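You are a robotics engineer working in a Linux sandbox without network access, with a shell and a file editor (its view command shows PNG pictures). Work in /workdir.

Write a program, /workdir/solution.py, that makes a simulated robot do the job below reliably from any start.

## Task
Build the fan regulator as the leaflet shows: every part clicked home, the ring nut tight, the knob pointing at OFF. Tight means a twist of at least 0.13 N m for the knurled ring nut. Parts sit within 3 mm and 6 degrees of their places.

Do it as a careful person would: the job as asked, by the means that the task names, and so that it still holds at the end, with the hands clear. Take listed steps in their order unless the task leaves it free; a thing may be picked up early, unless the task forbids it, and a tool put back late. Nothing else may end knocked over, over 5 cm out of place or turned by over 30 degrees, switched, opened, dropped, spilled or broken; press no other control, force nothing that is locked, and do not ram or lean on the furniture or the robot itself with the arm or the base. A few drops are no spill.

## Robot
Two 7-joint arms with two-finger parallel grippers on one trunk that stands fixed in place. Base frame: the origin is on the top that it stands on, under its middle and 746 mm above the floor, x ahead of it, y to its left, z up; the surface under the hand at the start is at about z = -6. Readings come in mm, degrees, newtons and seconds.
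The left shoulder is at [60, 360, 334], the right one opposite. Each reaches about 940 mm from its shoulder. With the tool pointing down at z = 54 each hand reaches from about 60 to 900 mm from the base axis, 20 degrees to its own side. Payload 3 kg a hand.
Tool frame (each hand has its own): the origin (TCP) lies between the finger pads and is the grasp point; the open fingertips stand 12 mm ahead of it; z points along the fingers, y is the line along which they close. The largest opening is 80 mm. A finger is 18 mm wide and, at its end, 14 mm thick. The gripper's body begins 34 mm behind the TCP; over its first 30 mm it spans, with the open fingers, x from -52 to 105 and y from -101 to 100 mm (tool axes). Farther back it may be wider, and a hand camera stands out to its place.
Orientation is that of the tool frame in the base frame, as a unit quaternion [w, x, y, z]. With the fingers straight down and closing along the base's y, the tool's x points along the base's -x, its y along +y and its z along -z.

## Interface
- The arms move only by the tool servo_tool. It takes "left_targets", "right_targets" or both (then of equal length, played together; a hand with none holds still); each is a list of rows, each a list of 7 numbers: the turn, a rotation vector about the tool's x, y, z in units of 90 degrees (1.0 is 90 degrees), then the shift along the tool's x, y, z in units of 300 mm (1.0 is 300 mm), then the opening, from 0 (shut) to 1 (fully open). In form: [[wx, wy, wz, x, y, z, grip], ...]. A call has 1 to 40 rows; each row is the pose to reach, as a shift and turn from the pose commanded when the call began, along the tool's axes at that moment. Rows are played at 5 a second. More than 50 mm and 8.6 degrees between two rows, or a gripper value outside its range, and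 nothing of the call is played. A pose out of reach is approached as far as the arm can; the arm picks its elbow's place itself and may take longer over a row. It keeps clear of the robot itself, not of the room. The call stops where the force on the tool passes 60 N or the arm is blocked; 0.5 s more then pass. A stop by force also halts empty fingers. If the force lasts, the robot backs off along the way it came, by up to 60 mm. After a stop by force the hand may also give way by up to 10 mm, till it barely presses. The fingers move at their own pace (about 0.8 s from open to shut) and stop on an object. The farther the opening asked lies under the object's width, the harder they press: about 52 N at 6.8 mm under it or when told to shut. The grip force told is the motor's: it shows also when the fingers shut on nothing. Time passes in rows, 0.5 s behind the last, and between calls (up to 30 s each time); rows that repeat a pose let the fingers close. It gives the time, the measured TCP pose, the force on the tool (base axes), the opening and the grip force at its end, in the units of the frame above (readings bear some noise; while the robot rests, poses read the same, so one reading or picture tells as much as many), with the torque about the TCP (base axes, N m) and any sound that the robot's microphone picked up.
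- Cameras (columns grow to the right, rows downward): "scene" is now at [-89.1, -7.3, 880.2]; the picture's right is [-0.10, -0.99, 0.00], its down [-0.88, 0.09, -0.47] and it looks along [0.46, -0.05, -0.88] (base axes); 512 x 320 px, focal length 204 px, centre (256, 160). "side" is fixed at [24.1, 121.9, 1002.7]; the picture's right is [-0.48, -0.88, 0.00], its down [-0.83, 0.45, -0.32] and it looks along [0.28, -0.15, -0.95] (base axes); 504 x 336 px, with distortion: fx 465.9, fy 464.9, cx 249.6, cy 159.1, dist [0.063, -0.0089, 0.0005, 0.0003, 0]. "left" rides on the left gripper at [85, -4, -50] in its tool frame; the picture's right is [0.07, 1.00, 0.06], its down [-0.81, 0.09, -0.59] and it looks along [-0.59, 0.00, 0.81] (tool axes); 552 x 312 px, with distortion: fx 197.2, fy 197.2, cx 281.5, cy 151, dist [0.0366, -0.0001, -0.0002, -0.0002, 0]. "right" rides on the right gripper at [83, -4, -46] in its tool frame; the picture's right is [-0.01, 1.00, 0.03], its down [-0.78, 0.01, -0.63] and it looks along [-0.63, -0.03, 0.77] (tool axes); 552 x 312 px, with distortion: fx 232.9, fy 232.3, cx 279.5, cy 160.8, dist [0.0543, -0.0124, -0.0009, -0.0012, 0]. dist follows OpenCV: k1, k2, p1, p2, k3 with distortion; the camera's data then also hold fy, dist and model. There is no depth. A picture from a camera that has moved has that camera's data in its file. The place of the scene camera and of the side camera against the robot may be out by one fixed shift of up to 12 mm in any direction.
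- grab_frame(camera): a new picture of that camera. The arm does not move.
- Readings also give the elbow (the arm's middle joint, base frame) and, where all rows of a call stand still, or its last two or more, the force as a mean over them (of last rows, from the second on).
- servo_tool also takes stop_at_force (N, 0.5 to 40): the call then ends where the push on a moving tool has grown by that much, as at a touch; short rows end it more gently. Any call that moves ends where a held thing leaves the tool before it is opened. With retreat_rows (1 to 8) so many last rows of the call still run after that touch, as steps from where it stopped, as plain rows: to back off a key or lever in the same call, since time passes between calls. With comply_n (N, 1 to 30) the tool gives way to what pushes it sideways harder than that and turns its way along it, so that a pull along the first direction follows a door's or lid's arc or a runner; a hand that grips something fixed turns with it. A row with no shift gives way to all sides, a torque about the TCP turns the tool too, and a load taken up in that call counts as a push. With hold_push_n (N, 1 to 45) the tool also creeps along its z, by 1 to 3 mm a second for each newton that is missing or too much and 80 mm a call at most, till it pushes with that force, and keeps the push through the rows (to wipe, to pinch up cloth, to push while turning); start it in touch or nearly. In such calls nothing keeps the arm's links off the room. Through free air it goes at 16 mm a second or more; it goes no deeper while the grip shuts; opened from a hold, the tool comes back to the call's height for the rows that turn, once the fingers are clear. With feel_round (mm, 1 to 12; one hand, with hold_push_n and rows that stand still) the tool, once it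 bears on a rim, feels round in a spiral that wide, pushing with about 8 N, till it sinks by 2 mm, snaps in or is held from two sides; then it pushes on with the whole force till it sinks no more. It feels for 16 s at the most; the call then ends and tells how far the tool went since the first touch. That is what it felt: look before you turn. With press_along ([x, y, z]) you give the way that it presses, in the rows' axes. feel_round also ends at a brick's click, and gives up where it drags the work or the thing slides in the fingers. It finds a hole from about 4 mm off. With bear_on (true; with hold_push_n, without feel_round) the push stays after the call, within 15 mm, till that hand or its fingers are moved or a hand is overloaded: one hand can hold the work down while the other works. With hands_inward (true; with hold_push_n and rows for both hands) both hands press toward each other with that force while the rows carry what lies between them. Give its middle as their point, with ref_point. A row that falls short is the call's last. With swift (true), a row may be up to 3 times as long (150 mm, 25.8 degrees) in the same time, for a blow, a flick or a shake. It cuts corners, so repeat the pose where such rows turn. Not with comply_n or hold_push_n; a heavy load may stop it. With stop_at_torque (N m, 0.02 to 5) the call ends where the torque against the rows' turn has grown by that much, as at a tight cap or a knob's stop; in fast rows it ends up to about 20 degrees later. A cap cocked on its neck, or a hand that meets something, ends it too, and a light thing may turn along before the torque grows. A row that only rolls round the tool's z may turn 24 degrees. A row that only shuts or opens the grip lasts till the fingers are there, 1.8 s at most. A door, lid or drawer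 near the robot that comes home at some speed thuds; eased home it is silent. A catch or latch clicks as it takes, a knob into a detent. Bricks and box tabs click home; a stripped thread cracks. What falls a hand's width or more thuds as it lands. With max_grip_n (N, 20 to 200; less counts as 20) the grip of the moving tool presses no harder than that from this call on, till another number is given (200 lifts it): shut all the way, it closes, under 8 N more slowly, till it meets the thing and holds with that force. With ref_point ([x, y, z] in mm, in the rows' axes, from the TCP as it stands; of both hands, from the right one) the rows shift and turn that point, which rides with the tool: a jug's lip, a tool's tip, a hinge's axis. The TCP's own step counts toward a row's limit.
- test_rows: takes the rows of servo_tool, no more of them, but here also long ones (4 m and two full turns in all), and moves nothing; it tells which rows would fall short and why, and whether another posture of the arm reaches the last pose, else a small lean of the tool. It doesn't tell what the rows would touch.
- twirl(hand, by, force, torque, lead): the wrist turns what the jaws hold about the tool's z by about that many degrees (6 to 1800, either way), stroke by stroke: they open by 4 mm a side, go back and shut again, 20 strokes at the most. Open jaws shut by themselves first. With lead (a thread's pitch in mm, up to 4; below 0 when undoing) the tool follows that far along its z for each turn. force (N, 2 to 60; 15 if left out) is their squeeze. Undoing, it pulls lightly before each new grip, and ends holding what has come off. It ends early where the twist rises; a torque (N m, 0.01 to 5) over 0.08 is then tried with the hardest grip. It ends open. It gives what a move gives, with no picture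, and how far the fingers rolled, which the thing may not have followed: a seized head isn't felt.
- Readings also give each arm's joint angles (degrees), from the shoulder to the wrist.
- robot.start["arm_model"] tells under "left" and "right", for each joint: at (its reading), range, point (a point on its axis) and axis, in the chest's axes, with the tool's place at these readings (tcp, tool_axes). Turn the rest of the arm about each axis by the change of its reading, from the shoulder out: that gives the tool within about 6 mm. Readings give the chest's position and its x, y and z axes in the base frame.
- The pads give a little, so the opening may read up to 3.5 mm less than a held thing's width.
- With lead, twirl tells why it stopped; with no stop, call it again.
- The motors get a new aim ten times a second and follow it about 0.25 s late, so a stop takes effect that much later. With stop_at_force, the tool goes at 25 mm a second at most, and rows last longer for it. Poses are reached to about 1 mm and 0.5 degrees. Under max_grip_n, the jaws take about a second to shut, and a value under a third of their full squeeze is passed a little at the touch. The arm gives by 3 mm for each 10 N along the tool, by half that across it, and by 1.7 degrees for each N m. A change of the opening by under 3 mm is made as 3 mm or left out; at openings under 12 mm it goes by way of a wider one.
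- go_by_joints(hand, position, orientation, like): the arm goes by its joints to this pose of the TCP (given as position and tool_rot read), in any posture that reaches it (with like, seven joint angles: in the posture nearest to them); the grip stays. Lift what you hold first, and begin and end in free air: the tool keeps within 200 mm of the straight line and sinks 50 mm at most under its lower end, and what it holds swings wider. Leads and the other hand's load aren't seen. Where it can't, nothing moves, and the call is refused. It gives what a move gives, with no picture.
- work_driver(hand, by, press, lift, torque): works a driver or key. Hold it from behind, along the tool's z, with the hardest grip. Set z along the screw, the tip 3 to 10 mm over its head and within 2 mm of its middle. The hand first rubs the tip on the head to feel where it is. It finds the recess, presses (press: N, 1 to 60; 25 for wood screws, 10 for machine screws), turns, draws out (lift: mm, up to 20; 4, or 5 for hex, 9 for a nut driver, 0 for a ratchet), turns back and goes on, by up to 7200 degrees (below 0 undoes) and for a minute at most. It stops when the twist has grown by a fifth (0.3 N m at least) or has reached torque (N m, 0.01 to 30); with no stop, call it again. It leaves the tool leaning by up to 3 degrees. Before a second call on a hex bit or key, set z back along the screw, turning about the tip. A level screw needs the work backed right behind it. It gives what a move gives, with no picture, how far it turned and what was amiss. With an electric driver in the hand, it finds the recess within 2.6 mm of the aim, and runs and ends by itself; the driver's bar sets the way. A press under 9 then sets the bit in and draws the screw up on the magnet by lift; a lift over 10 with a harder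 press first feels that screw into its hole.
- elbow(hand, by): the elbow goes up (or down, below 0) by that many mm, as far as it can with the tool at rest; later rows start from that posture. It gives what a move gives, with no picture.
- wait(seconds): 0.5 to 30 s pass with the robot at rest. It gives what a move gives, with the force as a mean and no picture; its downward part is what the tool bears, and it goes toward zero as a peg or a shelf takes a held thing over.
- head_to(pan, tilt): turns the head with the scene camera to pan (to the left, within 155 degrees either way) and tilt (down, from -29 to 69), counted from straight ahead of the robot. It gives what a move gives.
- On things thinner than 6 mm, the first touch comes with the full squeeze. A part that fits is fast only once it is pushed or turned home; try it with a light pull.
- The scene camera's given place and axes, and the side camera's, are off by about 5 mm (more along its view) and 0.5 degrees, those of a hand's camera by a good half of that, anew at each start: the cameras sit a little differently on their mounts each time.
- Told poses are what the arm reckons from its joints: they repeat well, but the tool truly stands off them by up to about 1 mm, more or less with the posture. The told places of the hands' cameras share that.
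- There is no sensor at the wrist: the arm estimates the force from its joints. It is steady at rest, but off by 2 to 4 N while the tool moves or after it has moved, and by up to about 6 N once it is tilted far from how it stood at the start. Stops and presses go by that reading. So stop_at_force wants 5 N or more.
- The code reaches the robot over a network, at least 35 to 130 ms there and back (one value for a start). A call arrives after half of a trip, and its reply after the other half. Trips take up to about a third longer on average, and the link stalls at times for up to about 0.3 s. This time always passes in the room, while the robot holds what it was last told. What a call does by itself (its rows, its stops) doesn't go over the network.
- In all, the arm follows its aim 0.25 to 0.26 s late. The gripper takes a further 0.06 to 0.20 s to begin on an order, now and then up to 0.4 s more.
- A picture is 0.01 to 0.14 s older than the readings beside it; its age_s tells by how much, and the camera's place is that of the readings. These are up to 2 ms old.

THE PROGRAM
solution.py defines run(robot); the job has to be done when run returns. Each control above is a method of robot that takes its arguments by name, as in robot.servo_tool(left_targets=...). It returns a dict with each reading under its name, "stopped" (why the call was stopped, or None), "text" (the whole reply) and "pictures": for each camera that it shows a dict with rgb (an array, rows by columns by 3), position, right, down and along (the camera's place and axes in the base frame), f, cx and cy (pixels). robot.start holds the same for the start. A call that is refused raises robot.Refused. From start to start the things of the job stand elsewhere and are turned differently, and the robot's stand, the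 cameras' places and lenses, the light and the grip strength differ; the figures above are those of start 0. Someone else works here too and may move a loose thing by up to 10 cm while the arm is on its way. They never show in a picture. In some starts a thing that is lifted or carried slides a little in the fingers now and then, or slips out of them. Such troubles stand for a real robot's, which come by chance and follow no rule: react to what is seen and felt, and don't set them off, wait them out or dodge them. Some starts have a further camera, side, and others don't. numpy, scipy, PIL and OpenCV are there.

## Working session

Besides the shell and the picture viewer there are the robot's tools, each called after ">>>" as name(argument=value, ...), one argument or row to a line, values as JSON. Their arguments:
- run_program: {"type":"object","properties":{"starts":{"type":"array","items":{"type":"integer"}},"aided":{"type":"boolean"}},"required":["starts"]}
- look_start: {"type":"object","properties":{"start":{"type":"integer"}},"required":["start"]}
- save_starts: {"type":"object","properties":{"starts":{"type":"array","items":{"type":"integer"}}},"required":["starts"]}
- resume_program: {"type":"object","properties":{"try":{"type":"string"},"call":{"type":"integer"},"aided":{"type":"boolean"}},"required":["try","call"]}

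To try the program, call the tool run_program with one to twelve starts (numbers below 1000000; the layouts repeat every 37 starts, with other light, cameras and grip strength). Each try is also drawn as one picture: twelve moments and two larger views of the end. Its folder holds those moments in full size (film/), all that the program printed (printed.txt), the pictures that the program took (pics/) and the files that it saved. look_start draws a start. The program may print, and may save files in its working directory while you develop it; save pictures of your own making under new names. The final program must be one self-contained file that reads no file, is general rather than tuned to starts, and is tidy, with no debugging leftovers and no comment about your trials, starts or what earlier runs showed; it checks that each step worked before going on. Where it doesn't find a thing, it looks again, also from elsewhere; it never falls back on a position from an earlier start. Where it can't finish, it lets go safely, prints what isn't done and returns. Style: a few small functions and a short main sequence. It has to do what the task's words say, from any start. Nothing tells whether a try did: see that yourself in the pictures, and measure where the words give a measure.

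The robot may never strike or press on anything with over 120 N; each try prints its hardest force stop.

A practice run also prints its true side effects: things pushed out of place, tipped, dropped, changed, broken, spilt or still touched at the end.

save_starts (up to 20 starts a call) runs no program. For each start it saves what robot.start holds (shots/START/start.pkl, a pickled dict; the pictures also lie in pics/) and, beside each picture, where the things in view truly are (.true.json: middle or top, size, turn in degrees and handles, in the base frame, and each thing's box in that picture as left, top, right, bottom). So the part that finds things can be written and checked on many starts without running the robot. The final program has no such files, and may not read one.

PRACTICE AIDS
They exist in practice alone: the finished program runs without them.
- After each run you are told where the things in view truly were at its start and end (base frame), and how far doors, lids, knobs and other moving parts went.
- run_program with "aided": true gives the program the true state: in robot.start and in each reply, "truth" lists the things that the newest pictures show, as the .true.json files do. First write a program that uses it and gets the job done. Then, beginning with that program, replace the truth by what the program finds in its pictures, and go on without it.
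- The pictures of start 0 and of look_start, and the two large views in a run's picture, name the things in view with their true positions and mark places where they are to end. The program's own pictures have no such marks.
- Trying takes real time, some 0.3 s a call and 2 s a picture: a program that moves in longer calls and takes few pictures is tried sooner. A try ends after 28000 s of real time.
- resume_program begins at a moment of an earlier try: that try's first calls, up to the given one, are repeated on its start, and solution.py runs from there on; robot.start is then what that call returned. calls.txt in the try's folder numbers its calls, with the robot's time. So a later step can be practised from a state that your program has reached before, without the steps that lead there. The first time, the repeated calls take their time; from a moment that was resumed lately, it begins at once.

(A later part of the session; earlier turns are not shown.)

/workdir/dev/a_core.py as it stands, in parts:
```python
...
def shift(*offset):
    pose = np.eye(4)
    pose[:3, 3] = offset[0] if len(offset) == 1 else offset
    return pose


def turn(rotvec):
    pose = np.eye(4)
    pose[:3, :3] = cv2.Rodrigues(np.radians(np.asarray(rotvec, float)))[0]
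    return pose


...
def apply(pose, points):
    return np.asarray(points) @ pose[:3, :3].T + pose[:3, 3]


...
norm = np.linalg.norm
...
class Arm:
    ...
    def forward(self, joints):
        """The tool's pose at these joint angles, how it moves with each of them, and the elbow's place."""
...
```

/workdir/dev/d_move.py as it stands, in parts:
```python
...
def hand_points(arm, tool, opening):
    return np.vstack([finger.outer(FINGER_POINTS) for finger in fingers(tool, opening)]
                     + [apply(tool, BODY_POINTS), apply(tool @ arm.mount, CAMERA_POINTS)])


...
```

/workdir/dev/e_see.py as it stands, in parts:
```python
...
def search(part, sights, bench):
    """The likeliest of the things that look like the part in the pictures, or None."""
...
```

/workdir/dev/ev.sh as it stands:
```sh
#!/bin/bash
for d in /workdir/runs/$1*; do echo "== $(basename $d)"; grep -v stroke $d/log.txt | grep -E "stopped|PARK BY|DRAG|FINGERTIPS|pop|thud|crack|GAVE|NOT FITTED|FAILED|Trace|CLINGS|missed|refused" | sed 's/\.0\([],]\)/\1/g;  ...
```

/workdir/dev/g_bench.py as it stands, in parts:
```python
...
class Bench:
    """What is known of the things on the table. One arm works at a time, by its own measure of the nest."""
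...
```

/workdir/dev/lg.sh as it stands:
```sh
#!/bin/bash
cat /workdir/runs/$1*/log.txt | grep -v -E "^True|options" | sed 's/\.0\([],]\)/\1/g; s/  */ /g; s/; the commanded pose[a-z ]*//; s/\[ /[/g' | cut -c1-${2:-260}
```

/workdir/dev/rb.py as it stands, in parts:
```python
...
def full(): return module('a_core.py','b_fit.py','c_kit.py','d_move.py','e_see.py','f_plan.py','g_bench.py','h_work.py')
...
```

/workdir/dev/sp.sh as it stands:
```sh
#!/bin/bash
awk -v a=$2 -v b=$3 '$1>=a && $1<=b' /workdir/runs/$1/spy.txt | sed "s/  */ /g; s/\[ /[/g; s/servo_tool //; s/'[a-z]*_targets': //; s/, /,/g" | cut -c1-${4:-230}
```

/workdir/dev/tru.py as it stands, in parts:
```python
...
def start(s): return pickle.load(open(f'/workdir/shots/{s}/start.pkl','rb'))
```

```bash
cd /workdir/dev; ./ev.sh 055; grep -l leant /workdir/runs/055*/spy.txt
```

```text
== 055_start1016
 FINGERTIPS rotary switch
 NOT FITTED seated
 FAILED the ring nut is not where it seemed to be t1387 call 847
 FAILED the knob is not where it seemed to be t1860 call 1098
== 055_start1017
 travel missed right [277.42 107.64 78.71] [283.6 101.6 167.2] [49. 22.2 30.9 121.6 -57.7 76.4 -33.2] None
 travel missed right [277.42 107.64 78.71] [281.1 99.6 167.8] [48.1 21.9 32.1 122.2 -58. 76.6 -33. ] None
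 twirl 80.0 [-0.62 0.16 -0.1 ] [-1.4 0.5 -0.1] 23.1 pop 141 None
 twirl 22.0 t rose to the torque asked for [0.38 -0.14 0.1 ] [-2.9 0.4 0.4] 16.5 pop 143 None
 twirl 21.0 t rose to the torque asked for [-0.22 -0.14 -0.3 ] [-1.4 -0.9 -0.6] 16.3 pop 144 None
 inspect 145 q0.64/0.64 [-0.1 0. 2. ] [-0.1 -0.1 -1.9] pop @[380.5 122.7 55.4] tilt 0
 FINGERTIPS rotary switch
 FINGERTIPS dial plate
== 055_start1018
 stopped stopped in row 21 (left hand): the arm was blocked (arm near the other arm)[260.4 -308.1 108.5] [65.5 45.7 10.1 83.2 -8.8 58.7 -56. ]
 FAILED the arm was stopped on its way t1123 call 712
== 055_start1019
 stopped stopped in row 8 (left hand): the arm was blocked (arm near the other arm)[287. 152.8 170.4] [50. 22.4 26.3 116.5 -47.8 63.9 -43. ]
== 055_start1020
== 055_start1021
== 055_start1022
 stopped stopped in row 26 (right hand): the held thing left the tool[250.5 174.9 113.3] [56.5 36.8 4.2 100.4 31.4 75.6 -14.1]
 FAILED the arm was stopped on its way t253 call 160
 travel missed right [251.82 82.29 90.82] [258.8 71.3 168.7] [126.9 26.8 -45.2 127.2 -38.6 67.7 -40.9] None
 stopped stopped in row 11 (left hand): the arm was blocked (arm near the other arm)[268.3 310.1 173.3] [54.4 39.1 22.8 88.6 -17.3 56.2 -60.6]
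 FAILED the arm was stopped on its way t751 call 462
 stopped stopped in row 13 (right hand): the held thing left the tool[258.1 262.7 74.6] [73.1 38.4 -0.8 103.1 0.7 38.2 3.2]
 FAILED the arm was stopped on its way t867 call 529
== 055_start1023
 FAILED the large capacitor is not where it seemed to be t622 call 388
== 055_start1024
 FAILED the rotary switch is not where it seemed to be t262 call 152
== 055_start1025
 travel missed left [246.77 -357.79 81.85] [246.7 -357.7 171.8] [32.9 84.4 89.2 71. -84.7 91.2 -76.2] None
 DRAG right [31.82 -31.82 0. ] [-0.24 -0.55 0.47] [-0.3 -0.3 -0.4] 122
== 055_start1026
 twirl 22.0 t rose to the torque asked for [0.09 -0.54 -0.14] [-0.2 -0.2 -0.1] -26.7 pop snap pop 150 None
 twirl 22.0 t rose to the torque asked for [0.49 0.16 -0.14] [-0.4 -0.9 -0.1] -24.9 pop snap pop 151 None
 inspect 152 q0.60/0.60 [0.1 -0. 2.1] [0.1 0.1 -0.9] pop snap pop @[354.6 161.9 54. ] tilt 0
 FINGERTIPS rotary switch
 FINGERTIPS dial plate
== 055_start1027
 stopped stopped in row 23 (right hand): the held thing left the tool[249. 291.5 78.8] [61.1 57.9 2.1 70.4 41.5 82.4 45. ]
 FAILED the arm was stopped on its way t550 call 344
 FAILED the medium capacitor is not where it seemed to be t721 call 450
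```

```bash
cd /workdir/dev; ./lg.sh 055_start1019 220; ./sp.sh 055_start1019 40 94 260
```

```text
mat q0.48 [322.77 141.98 7.15] leaflet q0.55 [558.98 105.55 167.31] {}
calibrated left 10 q0.61 [322.63 141.9 8.76] 0.996 [1.69 -0.65 -0.57] {}
 untwist left [-11. -13. 15. 69. 4. 123. 6.] 
 stopped stopped in row 8 (left hand): the arm was blocked (arm near the other arm)[287. 152.8 170.4] [50. 22.4 26.3 116.5 -47.8 63.9 -43. ]
real 97 cpu 4 pics 15
40 t48 l {1} [451.5,405.6,215.6] [0.0,1.6,0.9] [-0.32,0.01,-0.02] 79.9 0.1 [-2,-5,-4,141,-3,64,-4] 
43 t50 l {6} [313.6,405.5,199.2] [2.1,1.6,0.6] [-0.12,0.1,0.07] 79.9 0.0 [-3,-10,-4,151,-5,81,-4] 
46 t53 l {9} [284.7,156.3,202.8] [2.0,2.2,1.2] [-0.2,0.22,0.06] 79.9 0.1 [17,-12,15,152,21,73,18] 
49 t55 l {7} [452.6,154.4,215.9] [-0.7,1.1,1.0] [-0.19,-0.11,0.0] 79.9 0.0 [13,2,12,133,9,64,20] 
50 t56 wait r {'seconds': 0.5} [433.2,-293.6,732.6] [-1.7,1.0,-0.4] [0.12,-0.36,0.03] 79.9 0.1 [9,-12,1,69,0,123,10] 
51 t57 l {1} [452.0,155.5,216.2] [-0.1,1.0,1.1] [-0.2,-0.04,-0.03] 79.9 0.2 [13,1,12,133,9,64,19] 
54 t60 l {7} [368.3,159.5,79.7] [0.5,1.1,1.8] [-0.1,0.12,0.1] 79.9 0.0 [12,14,12,144,27,52,23] 
55 t61 wait r {'seconds': 0.5} [433.1,-293.6,732.5] [-1.4,0.8,-0.5] [0.16,-0.41,0.04] 79.9 0.0 [9,-12,1,69,0,123,10] 
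56 t62 l {1} [369.7,160.0,79.2] [0.9,1.0,1.2] [-0.13,0.18,0.06] 79.9 0.2 [11,14,12,144,27,52,22] 
57 t63 l {1} [369.9,159.0,79.3] [0.6,2.0,1.8] [-0.21,0.1,0.13] 79.9 0.0 [11,15,12,144,27,52,22] 
58 t64 l {1} [370.7,159.1,79.3] [-0.3,1.8,2.1] [-0.18,-0.01,0.04] 79.9 0.0 [12,14,12,144,26,52,22] 
59 t65 l {1} [370.0,159.7,79.1] [0.7,1.8,1.6] [-0.25,0.03,0.07] 79.9 0.1 [12,15,12,144,26,52,23] 
62 t71 l {28} [290.4,103.0,79.0] [0.8,0.0,1.2] [-0.16,0.16,0.02] 79.9 0.0 [30,9,28,154,-56,47,-22] 
65 t75 l {14} [322.9,133.9,83.1] [-0.3,0.9,1.9] [-0.17,0.07,0.03] 79.9 0.1 [22,2,17,165,-4,13,-16] 
68 t81 l {24} [335.4,135.1,80.9] [1.2,1.2,1.7] [-0.23,0.04,0.03] 79.9 0.1 [27,9,12,150,-3,41,-168] 
71 t88 l {30} [333.3,138.7,118.5] [-0.2,0.5,1.5] [-0.19,0.09,-0.1] 79.9 0.0 [23,-4,16,161,2,29,-5] 
72 t91 l {13} [331.8,142.1,83.1] [-1.4,0.8,2.2] [-0.08,0.01,0.04] 79.9 0.1 [15,2,22,165,-5,13,72] 
75 t97 l {27} [339.9,129.1,93.2] [0.5,0.5,1.3] [-0.15,0.14,-0.13] 79.9 0.1 [4,9,34,149,-8,44,-75] 
78 t104 l {23} [432.6,296.3,731.0] [-0.3,-1.0,-0.2] [0.08,-0.19,0.05] 79.9 0.1 [-11,-13,15,70,4,123,6] 
79 t105 wait r {'seconds': 0.5} [433.3,-293.7,732.4] [-1.0,-0.2,-0.1] [0.21,-0.01,0.06] 79.9 0.1 [9,-12,1,69,0,123,10] 
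80 t106 l {1} [433.4,295.2,731.6] [-1.0,0.0,-0.6] [-0.08,-0.24,0.08] 79.9 0.0 [-11,-13,15,69,4,123,6] 
81 t106 l {1} [432.5,293.9,731.6] [-1.2,1.4,-0.3] [-0.17,-0.25,0.06] 79.9 0.1 [-11,-13,15,69,4,123,6] 
82 t107 l {1} [432.2,293.8,731.9] [-0.7,0.3,1.2] [-0.15,-0.2,0.05] 79.9 0.1 [-11,-13,15,69,4,123,7] 
83 t108 l {1} [433.2,295.2,731.7] [-0.8,-0.3,1.8] [-0.11,-0.18,0.08] 79.9 0.1 [-11,-13,15,69,4,123,6] 
84 t110 go_by_joints l {'position': [432.7201400935985,294.2560499877047,771.9441310920456],'orientation': [0,0,1,0],'like': [10,-2,0,48,0,134,10]} [432.8,294.7,772.0] [-0.2,1.6,-0.7] [-0.36,0.14,-0.26] 79.9 0.1 [5,-2,5,48,0,134,10] 
86 t116 r {30} [463.0,109.3,217.5] [-0.4,-0.4,1.1] [-0.03,0.04,0.12] 79.9 0.0 [33,31,12,91,16,79,32] 
87 t118 r {8} [372.8,142.9,78.8] [-0.9,0.1,-0.7] [0.1,0.09,0.04] 79.9 0.2 [39,42,14,97,18,67,38] 
90 t126 r {30} [354.9,19.6,173.6] [-2.1,0.7,-1.3] [-0.02,-0.4,-0.04] 79.9 0.1 [37,8,20,134,-27,50,-32] 
91 t128 r {10} [287.0,152.8,170.4] [0.1,0.1,-1.1] [0.31,-0.21,0.21] 79.9 0.1 [50,22,26,116,-48,64,-43] stopped in row 8 (left hand): the arm was blocked (arm near the other arm); the commanded pose is now the measured one {'stops so far': 1,'stopped in row 8 (
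93 t135 r {30} [432.6,-295.4,731.1] [0.3,0.9,-0.9] [0.09,0.06,0.09] 79.9 0.0 [15,-13,-4,70,-1,123,11] {'stops so far': 1}
94 t135 r {1} [432.5,-293.7,732.3] [-0.3,-0.5,-1.2] [0.36,-0.12,-0.04] 79.9 0.1 [15,-12,-4,69,-1,123,11] {'stops so far': 1}
```

View /workdir/runs/055_start1019/film.png

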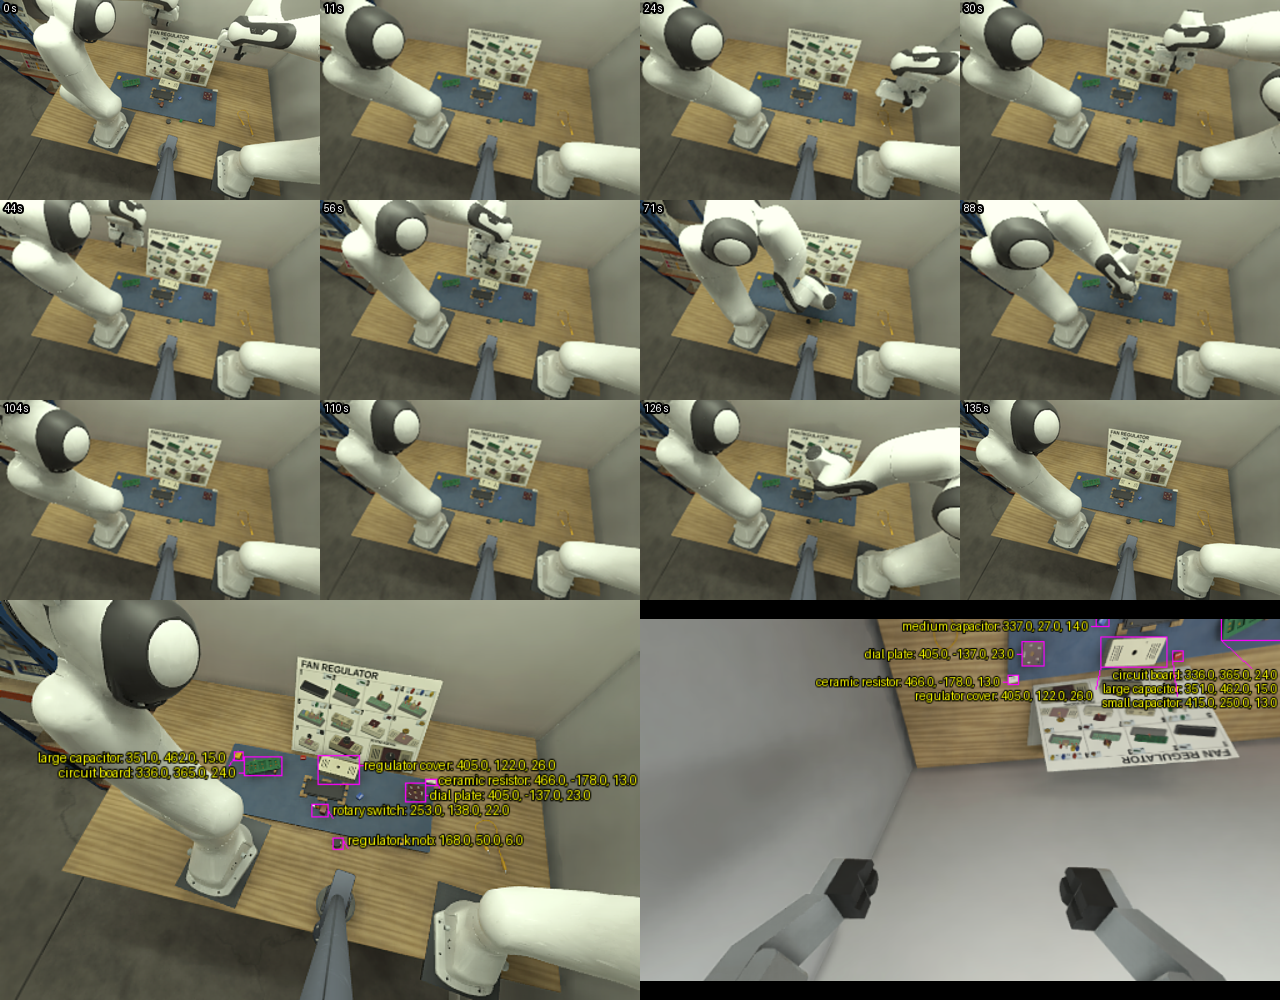

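```bash
cd /workdir/dev; grep -h "near the\|blocked" /workdir/runs/0[45]*/spy.txt | sed 's/.*stopped in row [0-9]* //' | cut -c1-90 | sort | uniq -c; grep -c "blocked" /workdir/runs/0[45]*/spy.txt | grep -v ":0"; cat > nr.py <<'E'
from rb import *
import re,glob
M=full()
B=M.Bench(types.SimpleNamespace(start=TR.start(0))); arms={a.side[0]:a for a in B.arms}
out=[]
for f in sorted(glob.glob('/workdir/runs/05[135]*/spy.txt')):
    for l in open(f):
        m=re.search(r'\] [\d.]+ [\d.-]+ \[(-?\d+(?:, -?\d+){6})\]',l)
        if not m: continue
        a=arms[l.split()[3]]
        q=np.array([int(x) for x in m.group(1).split(',')],float)
        T,_,e=a.forward(q)
        if T[1,3]*a.sign>-20: continue
        pts=M.hand_points(a,T,80); c=np.array([60,-360*a.sign])
        d=np.linalg.norm(pts[:,:2]-c,axis=1); hi=pts[:,2]>230; 
        pose=np.eye(4); P=[]
        for (point,axis,first),angle in zip(a.links,q):
            P.append(M.apply(pose,point)); pose=pose@M.shift(point)@M.turn((angle-first)*axis)@M.shift(-point)
        w=P[5]
        out.append((min(d[hi].min(),np.linalg.norm(w[:2]-c)-70),d.min(),pts[d.argmin(),2],d[hi].min(),pts[hi][d[hi].argmin(),2],np.linalg.norm(w[:2]-c),w[2],f[14:28],l.split()[0],'BLOCK'*('blocked' in l),'SHORT'*('short' in l)))
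for k,o in enumerate(sorted(out)):
    if k<25 or o[-1] or o[-2]: print(k,np.round(o[:7]),*o[7:])
E
python nr.py; grep -h short /workdir/runs/055*/spy.txt | cut -c1-420 | head -5
```

```text
      4 (left hand)': 'the arm was blocked (arm near the other arm); the commanded pose is now the
/workdir/runs/045_start33/spy.txt:1
/workdir/runs/055_start1018/spy.txt:1
/workdir/runs/055_start1019/spy.txt:1
/workdir/runs/055_start1022/spy.txt:1Traceback (most recent call last):
  File "/workdir/dev/nr.py", line 20, in <module>
    out.append((min(d[hi].min(),np.linalg.norm(w[:2]-c)-70),d.min(),pts[d.argmin(),2],d[hi].min(),pts[hi][d[hi].argmin(),2],np.linalg.norm(w[:2]-c),w[2],f[14:28],l.split()[0],'BLOCK'*('blocked' in l),'SHORT'*('short' in l)))
                    ~~~~~~~~~^^
    return umr_minimum(a, axis, None, out, keepdims, initial, where)
ValueError: zero-size array to reduction operation minimum which has no identity
```

```bash
cd /workdir/dev; sed -i 's/hi=pts\[:,2\]>230; /hi=pts[:,2]>min(230,pts[:,2].max()-1)/' nr.py; python nr.py; grep -B3 -A2 "travel missed" /workdir/runs/055_start1017/log.txt | cut -c1-200; grep -n "167.[28]\]" /workdir/runs/055_start1017/spy.txt | cut -c1-400
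```

```text
0 [ 72.  72. 279.  72. 279. 238. 284.] 055_start1016/ 72  
1 [ 91.  91. 339.  91. 339. 249. 343.] 055_start1027/ 69  
2 [ 91.  91. 269.  91. 269. 252. 280.] 055_start1026/ 70  
3 [ 93.  93. 292.  93. 292. 253. 300.] 055_start1026/ 69  
4 [ 94.  94. 235.  94. 235. 248. 268.] 051_start1003/ 440  
5 [ 94.  94. 233.  94. 233. 248. 268.] 051_start1003/ 434  
6 [ 94.  94. 233.  94. 233. 248. 268.] 051_start1003/ 436  
7 [ 94.  94. 232.  94. 232. 248. 268.] 051_start1003/ 435  
8 [ 94.  94. 232.  94. 232. 248. 268.] 051_start1003/ 441  
9 [ 94.  94. 232.  94. 232. 248. 268.] 051_start1003/ 442  
10 [ 94.  94. 282.  94. 282. 197. 318.] 051_start1010/ 766  
11 [ 95.  95. 268.  95. 268. 254. 280.] 055_start1027/ 70  
12 [ 97.  97. 355.  97. 355. 215. 276.] 051_start1002/ 386  
13 [ 98.  98. 239.  98. 239. 252. 272.] 051_start1003/ 431  
14 [ 98.  97. 128.  98. 263. 205. 229.] 053_start32/sp 1085  
15 [ 98.  97. 128.  98. 263. 205. 229.] 053_start32/sp 1087  
16 [ 98.  97. 128.  98. 263. 205. 229.] 053_start32/sp 1088  
17 [ 98.  97. 128.  98. 263. 205. 229.] 053_start32/sp 1089  
18 [ 99.  99. 360.  99. 360. 208. 285.] 053_start32/sp 1090  
19 [ 99.  99. 332.  99. 332. 261. 360.] 051_start1003/ 527  
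20 [100.  99. 179. 100. 269. 207. 280.] 055_start1018/ 388  
21 [100. 100. 351. 100. 351. 226. 315.] 053_start32/sp 844  
22 [100. 100. 351. 100. 351. 226. 315.] 053_start32/sp 845  
23 [100. 100. 236. 100. 236. 261. 269.] 051_start1003/ 791  
24 [101. 101. 358. 101. 358. 199. 275.] 051_start1002/ 387  
49 [107. 107. 386. 107. 386. 272. 383.] 055_start1019/ 91 BLOCK 
410 [142. 134. 213. 142. 253. 216. 322.] 055_start1018/ 712 BLOCK 
598 [155. 155. 277. 155. 277. 242. 379.] 055_start1022/ 462 BLOCK 
 picked right tilt 0->0 cost 0.2  w 13.2/14.3 t384 call 223
 locate ['r42', 'r44'] q0.86 a0.87 @[259.8  50.3  12.2] tilt 90
 picked right tilt 25->50 cost -3.1  w 15.7/16.8 t421 call 248
   travel missed right [277.42 107.64  78.71] [283.6 101.6 167.2] [ 49.   22.2  30.9 121.6 -57.7  76.4 -33.2] None
   short right [277.42 107.64  24.72] [ 78.05  38.34   0.   116.65 -56.24  61.17 -27.3 ] 7 row 2: the arm would meet the other arm; short by 9.0 mm and 3.0 degre
   travel missed right [277.42 107.64  78.71] [281.1  99.6 167.8] [ 48.1  21.9  32.1 122.2 -58.   76.6 -33. ] None
 locate ['r45', 'r47'] q0.77 a0.94 @[284.1 102.9  15.2] tilt 0
 picked right tilt 0->0 cost -7.6 FINAL w 16.0/16.8 t483 call 279
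151:253 t436 servo_tool r {'right_targets': 25} [283.6, 101.6, 167.2] [0.6, 0.9, 2.7] [-0.26, 0.2, 0.22] 15.7 65.3 [49, 22, 31, 122, -58, 76, -33]  
153:257 t445 servo_tool r {'right_targets': 12} [281.1, 99.6, 167.8] [0.4, 0.9, 3.2] [-0.16, 0.18, 0.27] 15.7 65.6 [48, 22, 32, 122, -58, 77, -33]  
```

```bash
cd /workdir/dev; ./lg.sh 055_start1016 200 | grep -vE " short |ELBOW| stock |stroke" | sed -n '/^rotary/,/^small/p'; ./lg.sh 055_start1025 230 | grep -vE " stock |stroke" | sed -n '/^ring nut/,/^knob/p' | head -50; grep -B4 -A2 "force on\|60 N" /workdir/runs/055_start1026/spy.txt | cut -c1-330 | head -12
```

```text
rotary switch t242 call 138
 locate ['r28', 'r30'] q0.43 a0.87 @[187.8 133.1 5.5] tilt 90
 picked right tilt 25->50 cost -3.5 w 28.2/27.9 t270 call 155
 locate ['r31', 'r33'] q0.47 a0.70 @[301.9 -100.2 27.9] tilt 0
 picked right tilt 0->-0 cost -7.9 FINAL w 27.0/27.9 t319 call 179
 load 34 q0.40/0.39 [-0.01 -0.11 0.22] [-0.2 0.1 0. ] @[339.8 168.6 81.7] tilt 0
 host 1 q0.74/0.74 [0. -0.2] [-0.2]
 touch [-0.2 0.2 1.2] [-1.4 0. 1.4] 35 @[339.8 168.9 42.1] tilt 0
 press 39.2/6 38.9/45 38.8/50 NO CLICK
 host 3 q0.70/0.70 [0.1 0.2] [0.1]
 inspect 36 q0.43/0.43 [0.2 0.1 0.3] [0. -0.1 -0.3] @[340.1 169.2 42.3] tilt 0
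 FINGERTIPS rotary switch
 press 79.2/4 78.5/49 78.4/53 NO CLICK
 NOT FITTED seated
 locate ['r39', 'r41'] q0.44 a0.16 @[340.2 169.2 42.6] tilt 0
 picked right tilt 0->0 cost -7.9 FINAL w 27.0/27.9 t420 call 249
 load 42 q0.44/0.45 [-0.02 -0.1 -0.91] [-0.2 0.1 0. ] @[339.9 169.6 102.6] tilt 0
 host 1 q0.82/0.82 [0.1 -0.1] [-0.2]
 touch [0.2 -0.1 1.2] [-1.2 -0.6 1.4] 43 @[340. 169. 42.1] tilt 0
 press 38.5/5 37.8/43 37.0/47 snap
 host 3 q0.69/0.69 [0. -0.1] [-0.]
 inspect 44 q0.44/0.44 [0. -0.3 -0.8] [-0.1 -0.5 0.5] snap @[340. 168.9 41.3] tilt 1
 FITTED seated
small capacitor t462 call 281
ring nut t1193 call 730
 untwist left [40. -14. -22. 69. -6. 124. 15.] 
 locate ['r119', 'r121'] q0.78 a0.97 @[215.6 -396.1 0.8] tilt 0
 DRAG right [31.82 -31.82 0. ] [-0.24 -0.55 0.47] [-0.3 -0.3 -0.4] 122
 dragged [31.66 -32.65 -1.23] [-0.1 0.8 -3.1] 123 None
 locate ['r124', 'r126'] q0.71 a0.97 @[230. -409.7 0.7] tilt 180
 short left [229.98 -409.75 10.49] [77.56 74.42 0. 45.78 -0. 59.81 -145.62] 39 row 36: the arm would meet the other arm; short by 24.0 mm and 4.0 deg
 short left [229.98 -409.75 10.49] [77.56 74.42 0. 45.78 -0. 59.81 -145.62] 20 row 18: the arm would meet the other arm; short by 20.0 mm and 4.0 deg
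 short left [229.98 -409.75 10.49] [77.56 74.42 0. 45.78 -0. 59.81 -145.62] 21 row 19: the arm would meet the other arm; short by 24.0 mm and 2.0 deg
 short left [229.98 -409.75 10.49] [77.56 74.42 0. 45.78 -0. 59.81 -145.62] 29 row 27: the arm would meet the other arm; short by 24.0 mm and 3.0 deg
 short left [229.98 -409.75 10.49] [77.56 74.43 0. 45.77 0. 59.81 -130.61] 39 row 36: the arm would meet the other arm; short by 17.0 mm and 3.0 deg
 short left [229.98 -409.75 10.49] [77.56 74.43 0. 45.77 0. 59.81 -130.61] 37 row 32: the arm would meet the other arm; short by 10.0 mm and 2.0 deg
 short left [229.98 -409.75 10.49] [77.56 74.43 0. 45.77 0. 59.81 -130.61] 38 row 33: the arm would meet the other arm; short by 6.0 mm and 1.0 degr
 short left [229.98 -409.75 10.49] [77.56 74.43 0. 45.77 0. 59.81 -130.61] 27 row 25: the arm would meet the other arm; short by 33.0 mm and 2.0 deg
 short left [229.98 -409.75 10.49] [77.57 74.44 0. 45.74 0.01 59.82 -115.61] 21 row 20: the arm would meet the other arm; short by 15.0 mm and 2.0 deg
 short left [229.98 -409.75 10.49] [77.57 74.44 0. 45.74 0.01 59.82 -115.61] 21 row 19: the arm would meet the other arm; short by 20.0 mm and 3.0 deg
 short left [229.98 -409.75 10.49] [77.57 74.44 0. 45.74 0.01 59.82 -115.61] 20 row 18: the arm would meet the other arm; short by 26.0 mm and 2.0 deg
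 short left [229.98 -409.75 10.49] [77.57 74.44 0. 45.74 0.01 59.82 -115.61] 26 row 24: the arm would meet the other arm; short by 23.0 mm and 3.0 deg
 short left [229.98 -409.75 10.49] [77.57 74.46 0. 45.71 0.01 59.83 -100.61] 21 row 20: the arm would meet the other arm; short by 17.0 mm and 2.0 deg
 short left [229.98 -409.75 10.49] [77.57 74.46 0. 45.71 0.01 59.83 -100.61] 21 row 19: the arm would meet the other arm; short by 20.0 mm and 3.0 deg
 short left [229.98 -409.75 10.49] [77.57 74.46 0. 45.71 0.01 59.83 -100.61] 20 row 18: the arm would meet the other arm; short by 19.0 mm and 2.0 deg
 short left [229.98 -409.75 10.49] [77.57 74.46 0. 45.71 0.01 59.83 -100.61] 26 row 24: the arm would meet the other arm; short by 23.0 mm and 3.0 deg
 short left [229.98 -409.75 10.49] [77.57 74.48 0. 45.66 0.01 59.85 -85.61] 36 row 33: the arm would meet the other arm; short by 20.0 mm and 3.0 deg
 short left [229.98 -409.75 10.49] [77.57 74.48 0. 45.66 0.01 59.85 -85.61] 37 row 33: the arm would meet the other arm; short by 19.0 mm and 3.0 deg
 short left [229.98 -409.75 10.49] [77.57 74.48 0. 45.66 0.01 59.85 -85.61] 38 row 33: the arm would meet the other arm; short by 9.0 mm and 1.0 degr
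 short left [229.98 -409.75 10.49] [77.57 74.48 0. 45.66 0.01 59.85 -85.61] 23 row 21: the arm would meet the other arm; short by 23.0 mm and 3.0 deg
 picked left tilt 15->-15 cost -3.2 w 20.2/23.4 t1290 call 800
 locate ['l127', 'l129'] q0.88 a0.94 @[325.8 123.4 13.2] tilt 0
 picked left tilt 0->-0 cost -7.6 FINAL w 20.6/23.4 t1323 call 822
 load 130 q0.62/0.62 [0. -0.02 -0.23] [-0. -0. 0.] @[349.6 -43.6 88.2] tilt 0
 host 1 q0.93/0.93 [-0.2 0.2] [0.1]
 touch [-0.5 -0.1 14. ] [-0.6 1.1 -0.9] 131 @[349.8 -43.4 55.5] tilt 0
 twirl 8.0 t rose to the torque asked for [0.05 -0.05 0.14] [0.2 1.1 -0.6] 27.7 142 None
 twirl 20.0 t rose to the torque asked for [-0.05 -0.15 0.24] [1.7 0.6 -0.7] 30.1 143 None
 host 3 q0.85/0.85 [0.3 0.4] [-0.1]
 inspect 144 q0.60/0.60 [-0. -0. 1.] [-0.1 -0.1 -0.3] @[350.2 -43. 56.5] tilt 0
 FITTED seated
knob t1557 call 936
106 t180 servo_tool r {'right_targets': 8} [354.0, 161.4, 76.3] [-1.9, 0.6, -0.8] [-0.03, 0.01, -0.1] 43.9 64.1 [46, 30, 14, 125, 8, 14, -42]  
108 t182 servo_tool r {'right_targets': 4, 'stop_at_force': 8} [353.6, 161.6, 45.4] [-2.6, 1.0, 0.2] [-0.01, -0.34, -0.06] 43.9 63.4 [47, 35, 13, 124, 7, 10, -42]  
109 t183 servo_tool r {'right_targets': 1} [354.7, 161.8, 45.4] [-2.7, 1.0, 0.2] [-0.06, -0.35, -0.07] 43.9 63.8 [47, 35, 13, 124, 7, 10, -42]  
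110 t183 servo_tool r {'right_targets': 1} [354.5, 161.6, 46.0] [-2.3, 0.8, 0.1] [-0.09, -0.3, -0.09] 43.9 64.1 [47, 34, 13, 124, 7, 10, -42]  
111 t185 servo_tool r {'right_targets': 9, 'stop_at_force': 6} [354.4, 162.0, 35.0] [-2.5, 1.7, 0.6] [-0.11, -0.19, 0.08] 43.9 64.3 [47, 36, 13, 123, 6, 9, -42] stopped in row 7 (right hand): the force on the tool changed by as much as was asked; the commanded pose now lies on the row's line, as far along as the tool got {'stopp
113 t186 servo_tool r {'right_targets': 2} [354.3, 161.6, 34.9] [-2.3, 0.9, 4.7] [-0.13, -0.13, 0.07] 43.9 64.6 [47, 36, 13, 123, 6, 9, -42]  
114 t187 servo_tool r {'right_targets': 2} [354.5, 162.1, 34.8] [-3.0, -0.3, 10.9] [-0.19, -0.09, 0.1] 43.9 64.4 [47, 36, 13, 123, 6, 9, -42]  
--
184 t307 servo_tool l {'left_targets': 9} [356.0, 161.2, 79.7] [-1.2, -1.1, 2.0] [0.1, -0.35, 0.01] 27.2 64.1 [35, 4, -1, 164, 1, 12, -55]  
186 t309 servo_tool l {'left_targets': 4, 'stop_at_force': 8} [355.6, 162.2, 52.6] [-0.9, -0.7, 0.1] [0.02, -0.11, 0.26] 27.2 64.0 [35, 10, 0, 163, 2, 7, -55]  
187 t309 servo_tool l {'left_targets': 1} [355.9, 161.1, 52.7] [-0.7, -0.2, 0.3] [-0.05, -0.24, 0.21] 27.2 63.9 [35, 10, 0, 162, 2, 7, -56]  
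188 t310 servo_tool l {'left_targets': 1} [355.4, 162.0, 52.5] [-0.8, 0.1, 0.3] [-0.04, -0.2, 0.18] 27.2 64.2 [35, 10, 0, 163, 2, 7, -55]  
```

```bash
cd /workdir/dev; ./lg.sh 055_start1025 230 | grep -B8 -A5 "travel missed"; grep -B3 -A3 "84, 89, 71" /workdir/runs/055_start1025/spy.txt | cut -c1-200; grep -m1 -B5 -A1 -E "passed|hardest" /workdir/runs/055_start1026/spy.txt | cut -c1-300; ./lg.sh 055_start1026 200 | grep -E "stroke|twirl";  ./lg.sh 055_start1017 200 | grep -E "stroke|twirl"
```

```text
 load 84 q0.64/0.64 [0.01 0. -0.27] [0. 0. -0.] @[340.2 -90.8 92.1] tilt 0
 host 1 q0.91/0.91 [-0.2 -0.1] [-0.1]
 touch [0.3 -0.1 0.1] [0.1 0.2 2.8] snap 85 @[340. -90.5 30.4] tilt 0
 press snap
 host 3 q0.71/0.71 [-0.3 0.2] [0.2]
 inspect 86 q0.74/0.74 [-0.1 -0.1 0.7] [-0.1 0.4 -0.1] snap @[339.8 -90.5 31.1] tilt 0
 FITTED seated
ceramic resistor t826 call 509
 travel missed left [246.77 -357.79 81.85] [246.7 -357.7 171.8] [32.9 84.4 89.2 71. -84.7 91.2 -76.2] None
 ELBOW 80 left [32.9 84.4 89.2 71. -84.7 91.2 -76.1] [432.54 294.57 731.85] [10. -12.29 0. 69.26 0. 123.03 10. ] [-56. 44. 138. 64. -48. 141. 50.]
 ELBOW 80 left [32.9 84.4 89.2 71. -84.7 91.2 -76.1] [432.54 294.57 731.85] [10. -12.29 0. 69.26 0. 123.03 10. ] [-56. 44. 138. 64. -48. 141. 50.]
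 ELBOW 80 left [32.9 84.4 89.2 71. -84.7 91.2 -76.1] [432.54 294.57 731.85] [10. -12.29 0. 69.26 0. 123.03 10. ] [-56. 44. 138. 64. -48. 141. 50.]
 ELBOW 80 left [32.9 84.4 89.2 71. -84.7 91.2 -76.1] [432.54 294.57 731.85] [10. -12.29 0. 69.26 0. 123.03 10. ] [-61. 41. 136. 65. -43. 138. 47.]
 PARK TWISTED left [32.9 84.4 89.2 71. -84.7 91.2 -76.1]
517 t844 servo_tool l {'left_targets': 30} [498.7, -206.9, 347.9] [-0.3, -0.6, 0.1] [0.21, 0.05, 0.07] 80.0 0.0 [35, 34, 25, 71, -14, 79, 20]  
518 t848 servo_tool l {'left_targets': 17} [267.9, -361.3, 82.3] [-0.7, 0.2, -0.7] [0.27, -0.15, 0.3] 80.0 0.0 [57, 57, 25, 72, -25, 56, 25]  
521 t855 servo_tool l {'left_targets': 30} [427.0, -8.4, 204.5] [0.4, 1.5, -0.6] [-0.28, 0.07, 0.11] 80.0 0.0 [-14, 11, 59, 132, -14, 44, -34]  
522 t860 servo_tool l {'left_targets': 17} [246.7, -357.7, 171.8] [0.5, 0.1, 0.0] [0.08, -0.06, 0.04] 80.0 0.0 [33, 84, 89, 71, -85, 91, -76]  
523 t861 elbow l {'by': 150} [246.8, -357.7, 171.8] [0.6, 0.0, -0.3] [0.09, -0.05, 0.03] 80.0 0.1 [33, 84, 89, 71, -85, 91, -76]  
524 t862 elbow l {'by': 150} [246.8, -357.7, 171.8] [0.6, 0.0, -0.2] [0.08, -0.05, 0.03] 80.0 0.1 [33, 84, 89, 71, -85, 91, -76]  
526 t869 servo_tool l {'left_targets': 30} [478.5, 242.8, 698.0] [-0.8, 0.2, -0.7] [0.1, -0.19, 0.15] 80.0 0.0 [-48, 46, 131, 66, -51, 135, 36]  
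527 t870 servo_tool l {'left_targets': 4} [433.6, 295.2, 731.8] [1.0, 0.5, -1.5] [-0.18, -0.06, 0.03] 80.0 0.1 [-56, 43, 137, 63, -47, 141, 50]  
528 t875 go_by_joints l {'position': [432.5416333051478, 294.572128305124, 771.845266893378], 'orientation': [0, 0, 1, 0], 'like': [10, -2, 0, 48, 0, 134, 10]} [432.5, 294.4, 771.4] [1.8, 0.0, -1.4] [
1042 t1671 servo_tool r {'right_targets': 2} [355.0, 162.5, 60.3] [-5.9, -11.4, 25.7] [-0.01, 0.11, -0.09] 34.0 0.0 [60, 33, 0, 116, 0, 31, -31]  
1043 t1672 servo_tool r {'right_targets': 2} [355.1, 162.5, 60.2] [-7.7, -12.3, 31.9] [-0.05, 0.17, -0.08] 34.0 0.1 [60, 33, 0, 116, 0, 31, -31]  
1044 t1673 servo_tool r {'right_targets': 2} [355.2, 162.6, 60.2] [-8.7, -14.1, 36.4] [-0.08, 0.19, -0.04] 34.0 0.1 [60, 33, 0, 116, 0, 31, -31]  
1045 t1674 servo_tool r {'right_targets': 2} [355.3, 162.6, 60.2] [-10.6, -17.4, 43.5] [-0.11, 0.21, -0.06] 34.0 0.1 [60, 33, 0, 116, 0, 31, -31]  
1046 t1675 servo_tool r {'right_targets': 2} [355.3, 162.6, 60.2] [-11.6, -19.3, 47.8] [-0.13, 0.24, -0.05] 34.0 0.2 [60, 33, 0, 116, 0, 31, -31]  
1047 t1677 servo_tool r {'right_targets': 2} [355.2, 162.8, 60.5] [-2.1, -2.3, 3.4] [0.08, 0.09, -0.15] 34.0 0.1 [60, 33, 1, 116, 0, 31, -31] stopped in row 2 (right hand): the force on the tool passed its limit at 62 N (the readings are from after the stop); the commanded pose is now the measured o
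1048 t1678 servo_tool r {'right_targets': 3} [355.6, 162.5, 91.5] [-0.6, -0.9, -1.0] [0.18, 0.06, -0.18] 34.0 0.1 [60, 29, 1, 116, 0, 34, -31]  {'stops so far': '1, the hardest at 62 N'}
 stroke [-0.11 -0.34 0.28] [-0.7 -0.2 2.9] 19.6 [100.5 -40.6 41.7 33.1] pop 140 None
 stroke [0.39 0.16 0.7 ] [-1.2 -0.8 0.3] 20.5 [100.8 -40.9 41.5 33.1] pop snap pop 141 None
 stroke [-0.11 -0.14 -0.08] [-0.7 2.2 2. ] 19.6 [101.2 -41.3 42.8 32.8] pop snap pop 142 None
 stroke [-0.01 0.06 -0.15] [-1.1 0.2 1.4] 20.5 [100.9 -40.9 42. 33.1] pop snap pop 143 None
 stroke [-0.21 0.16 -0.23] [0.7 -0.3 0.2] 19.6 [101.4 -41.5 42.4 32.9] pop snap pop 144 None
 stroke [0.09 0.06 -0.01] [0. -1.6 -0.1] 20.7 [101.2 -41.3 42.4 32.7] pop snap pop 145 None
 stroke [-0.01 -0.04 0.21] [0.7 -2. 2.5] 19.6 [100.9 -40.9 42.6 32.8] pop snap pop 146 None
 stroke [-0.01 -0.14 0.33] [-1.4 -1. -0.5] 20.7 [101. -40.9 42.6 32.7] pop snap pop 147 None
 stroke [0.09 0.06 -0.35] [-0.2 -1. 1.3] 19.6 [101.2 -41.2 43.3 32.5] pop snap pop 148 None
 stroke [-0.21 0.16 -0.04] [-0.9 -0.2 0.2] 20.1 [100.9 -40.7 42.8 32.8] pop snap pop 149 None
 twirl 22.0 t rose to the torque asked for [0.09 -0.54 -0.14] [-0.2 -0.2 -0.1] -26.7 pop snap pop 150 None
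 twirl 22.0 t rose to the torque asked for [0.49 0.16 -0.14] [-0.4 -0.9 -0.1] -24.9 pop snap pop 151 None
 stroke [0.58 -0.54 -0.26] [-2.1 -0.3 -0.1] 20.2 [8. 24.3 -19.1 -136.4] 131 None
 stroke [0.68 0.16 0.08] [-2. 0.7 3.3] 21.3 [9.2 23.3 -18. -137.1] pop 132 None
 stroke [-0.22 -0.14 -0.28] [-1.6 1.2 0.4] 21.3 [10.7 21.8 -18.7 -136.2] pop 133 None
 stroke [0.28 0.16 0.36] [-1.5 2.5 4.3] 20.2 [9. 23.2 -18.6 -137.1] pop 134 None
 stroke [-0.02 0.06 -0.31] [-2.4 -0.1 -0.2] 21.3 [10.4 21.9 -19.6 -135.8] pop 135 None
 stroke [-0.12 -0.44 0.03] [-1.7 1.1 0.1] 20.2 [9.5 22.8 -19.5 -135.7] pop 136 None
 stroke [-0.52 0.06 -0.23] [-1. 0. 0.2] 21.3 [9. 23.1 -20.6 -135.3] pop 137 None
 stroke [-0.12 -0.04 0.41] [-1.7 1.5 0.6] 20.2 [11.3 20.9 -20.3 -135.2] pop 138 None
 stroke [-0.42 0.46 0.15] [-2.3 0.1 -0.5] 21.3 [9.4 22.4 -21.5 -134.5] pop 139 None
 stroke [-0.42 0.26 0. ] [-0.7 0.6 0.4] 20.2 [9.8 22.1 -21.9 -134.1] pop 140 None
 twirl 80.0 [-0.62 0.16 -0.1 ] [-1.4 0.5 -0.1] 23.1 pop 141 None
 stroke [-0.42 0.16 -0.5 ] [-2. -0.2 -0.7] 20.2 [1.8 28.6 -28.7 -129.1] pop 142 None
 twirl 22.0 t rose to the torque asked for [0.38 -0.14 0.1 ] [-2.9 0.4 0.4] 16.5 pop 143 None
 twirl 21.0 t rose to the torque asked for [-0.22 -0.14 -0.3 ] [-1.4 -0.9 -0.6] 16.3 pop 144 None
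```

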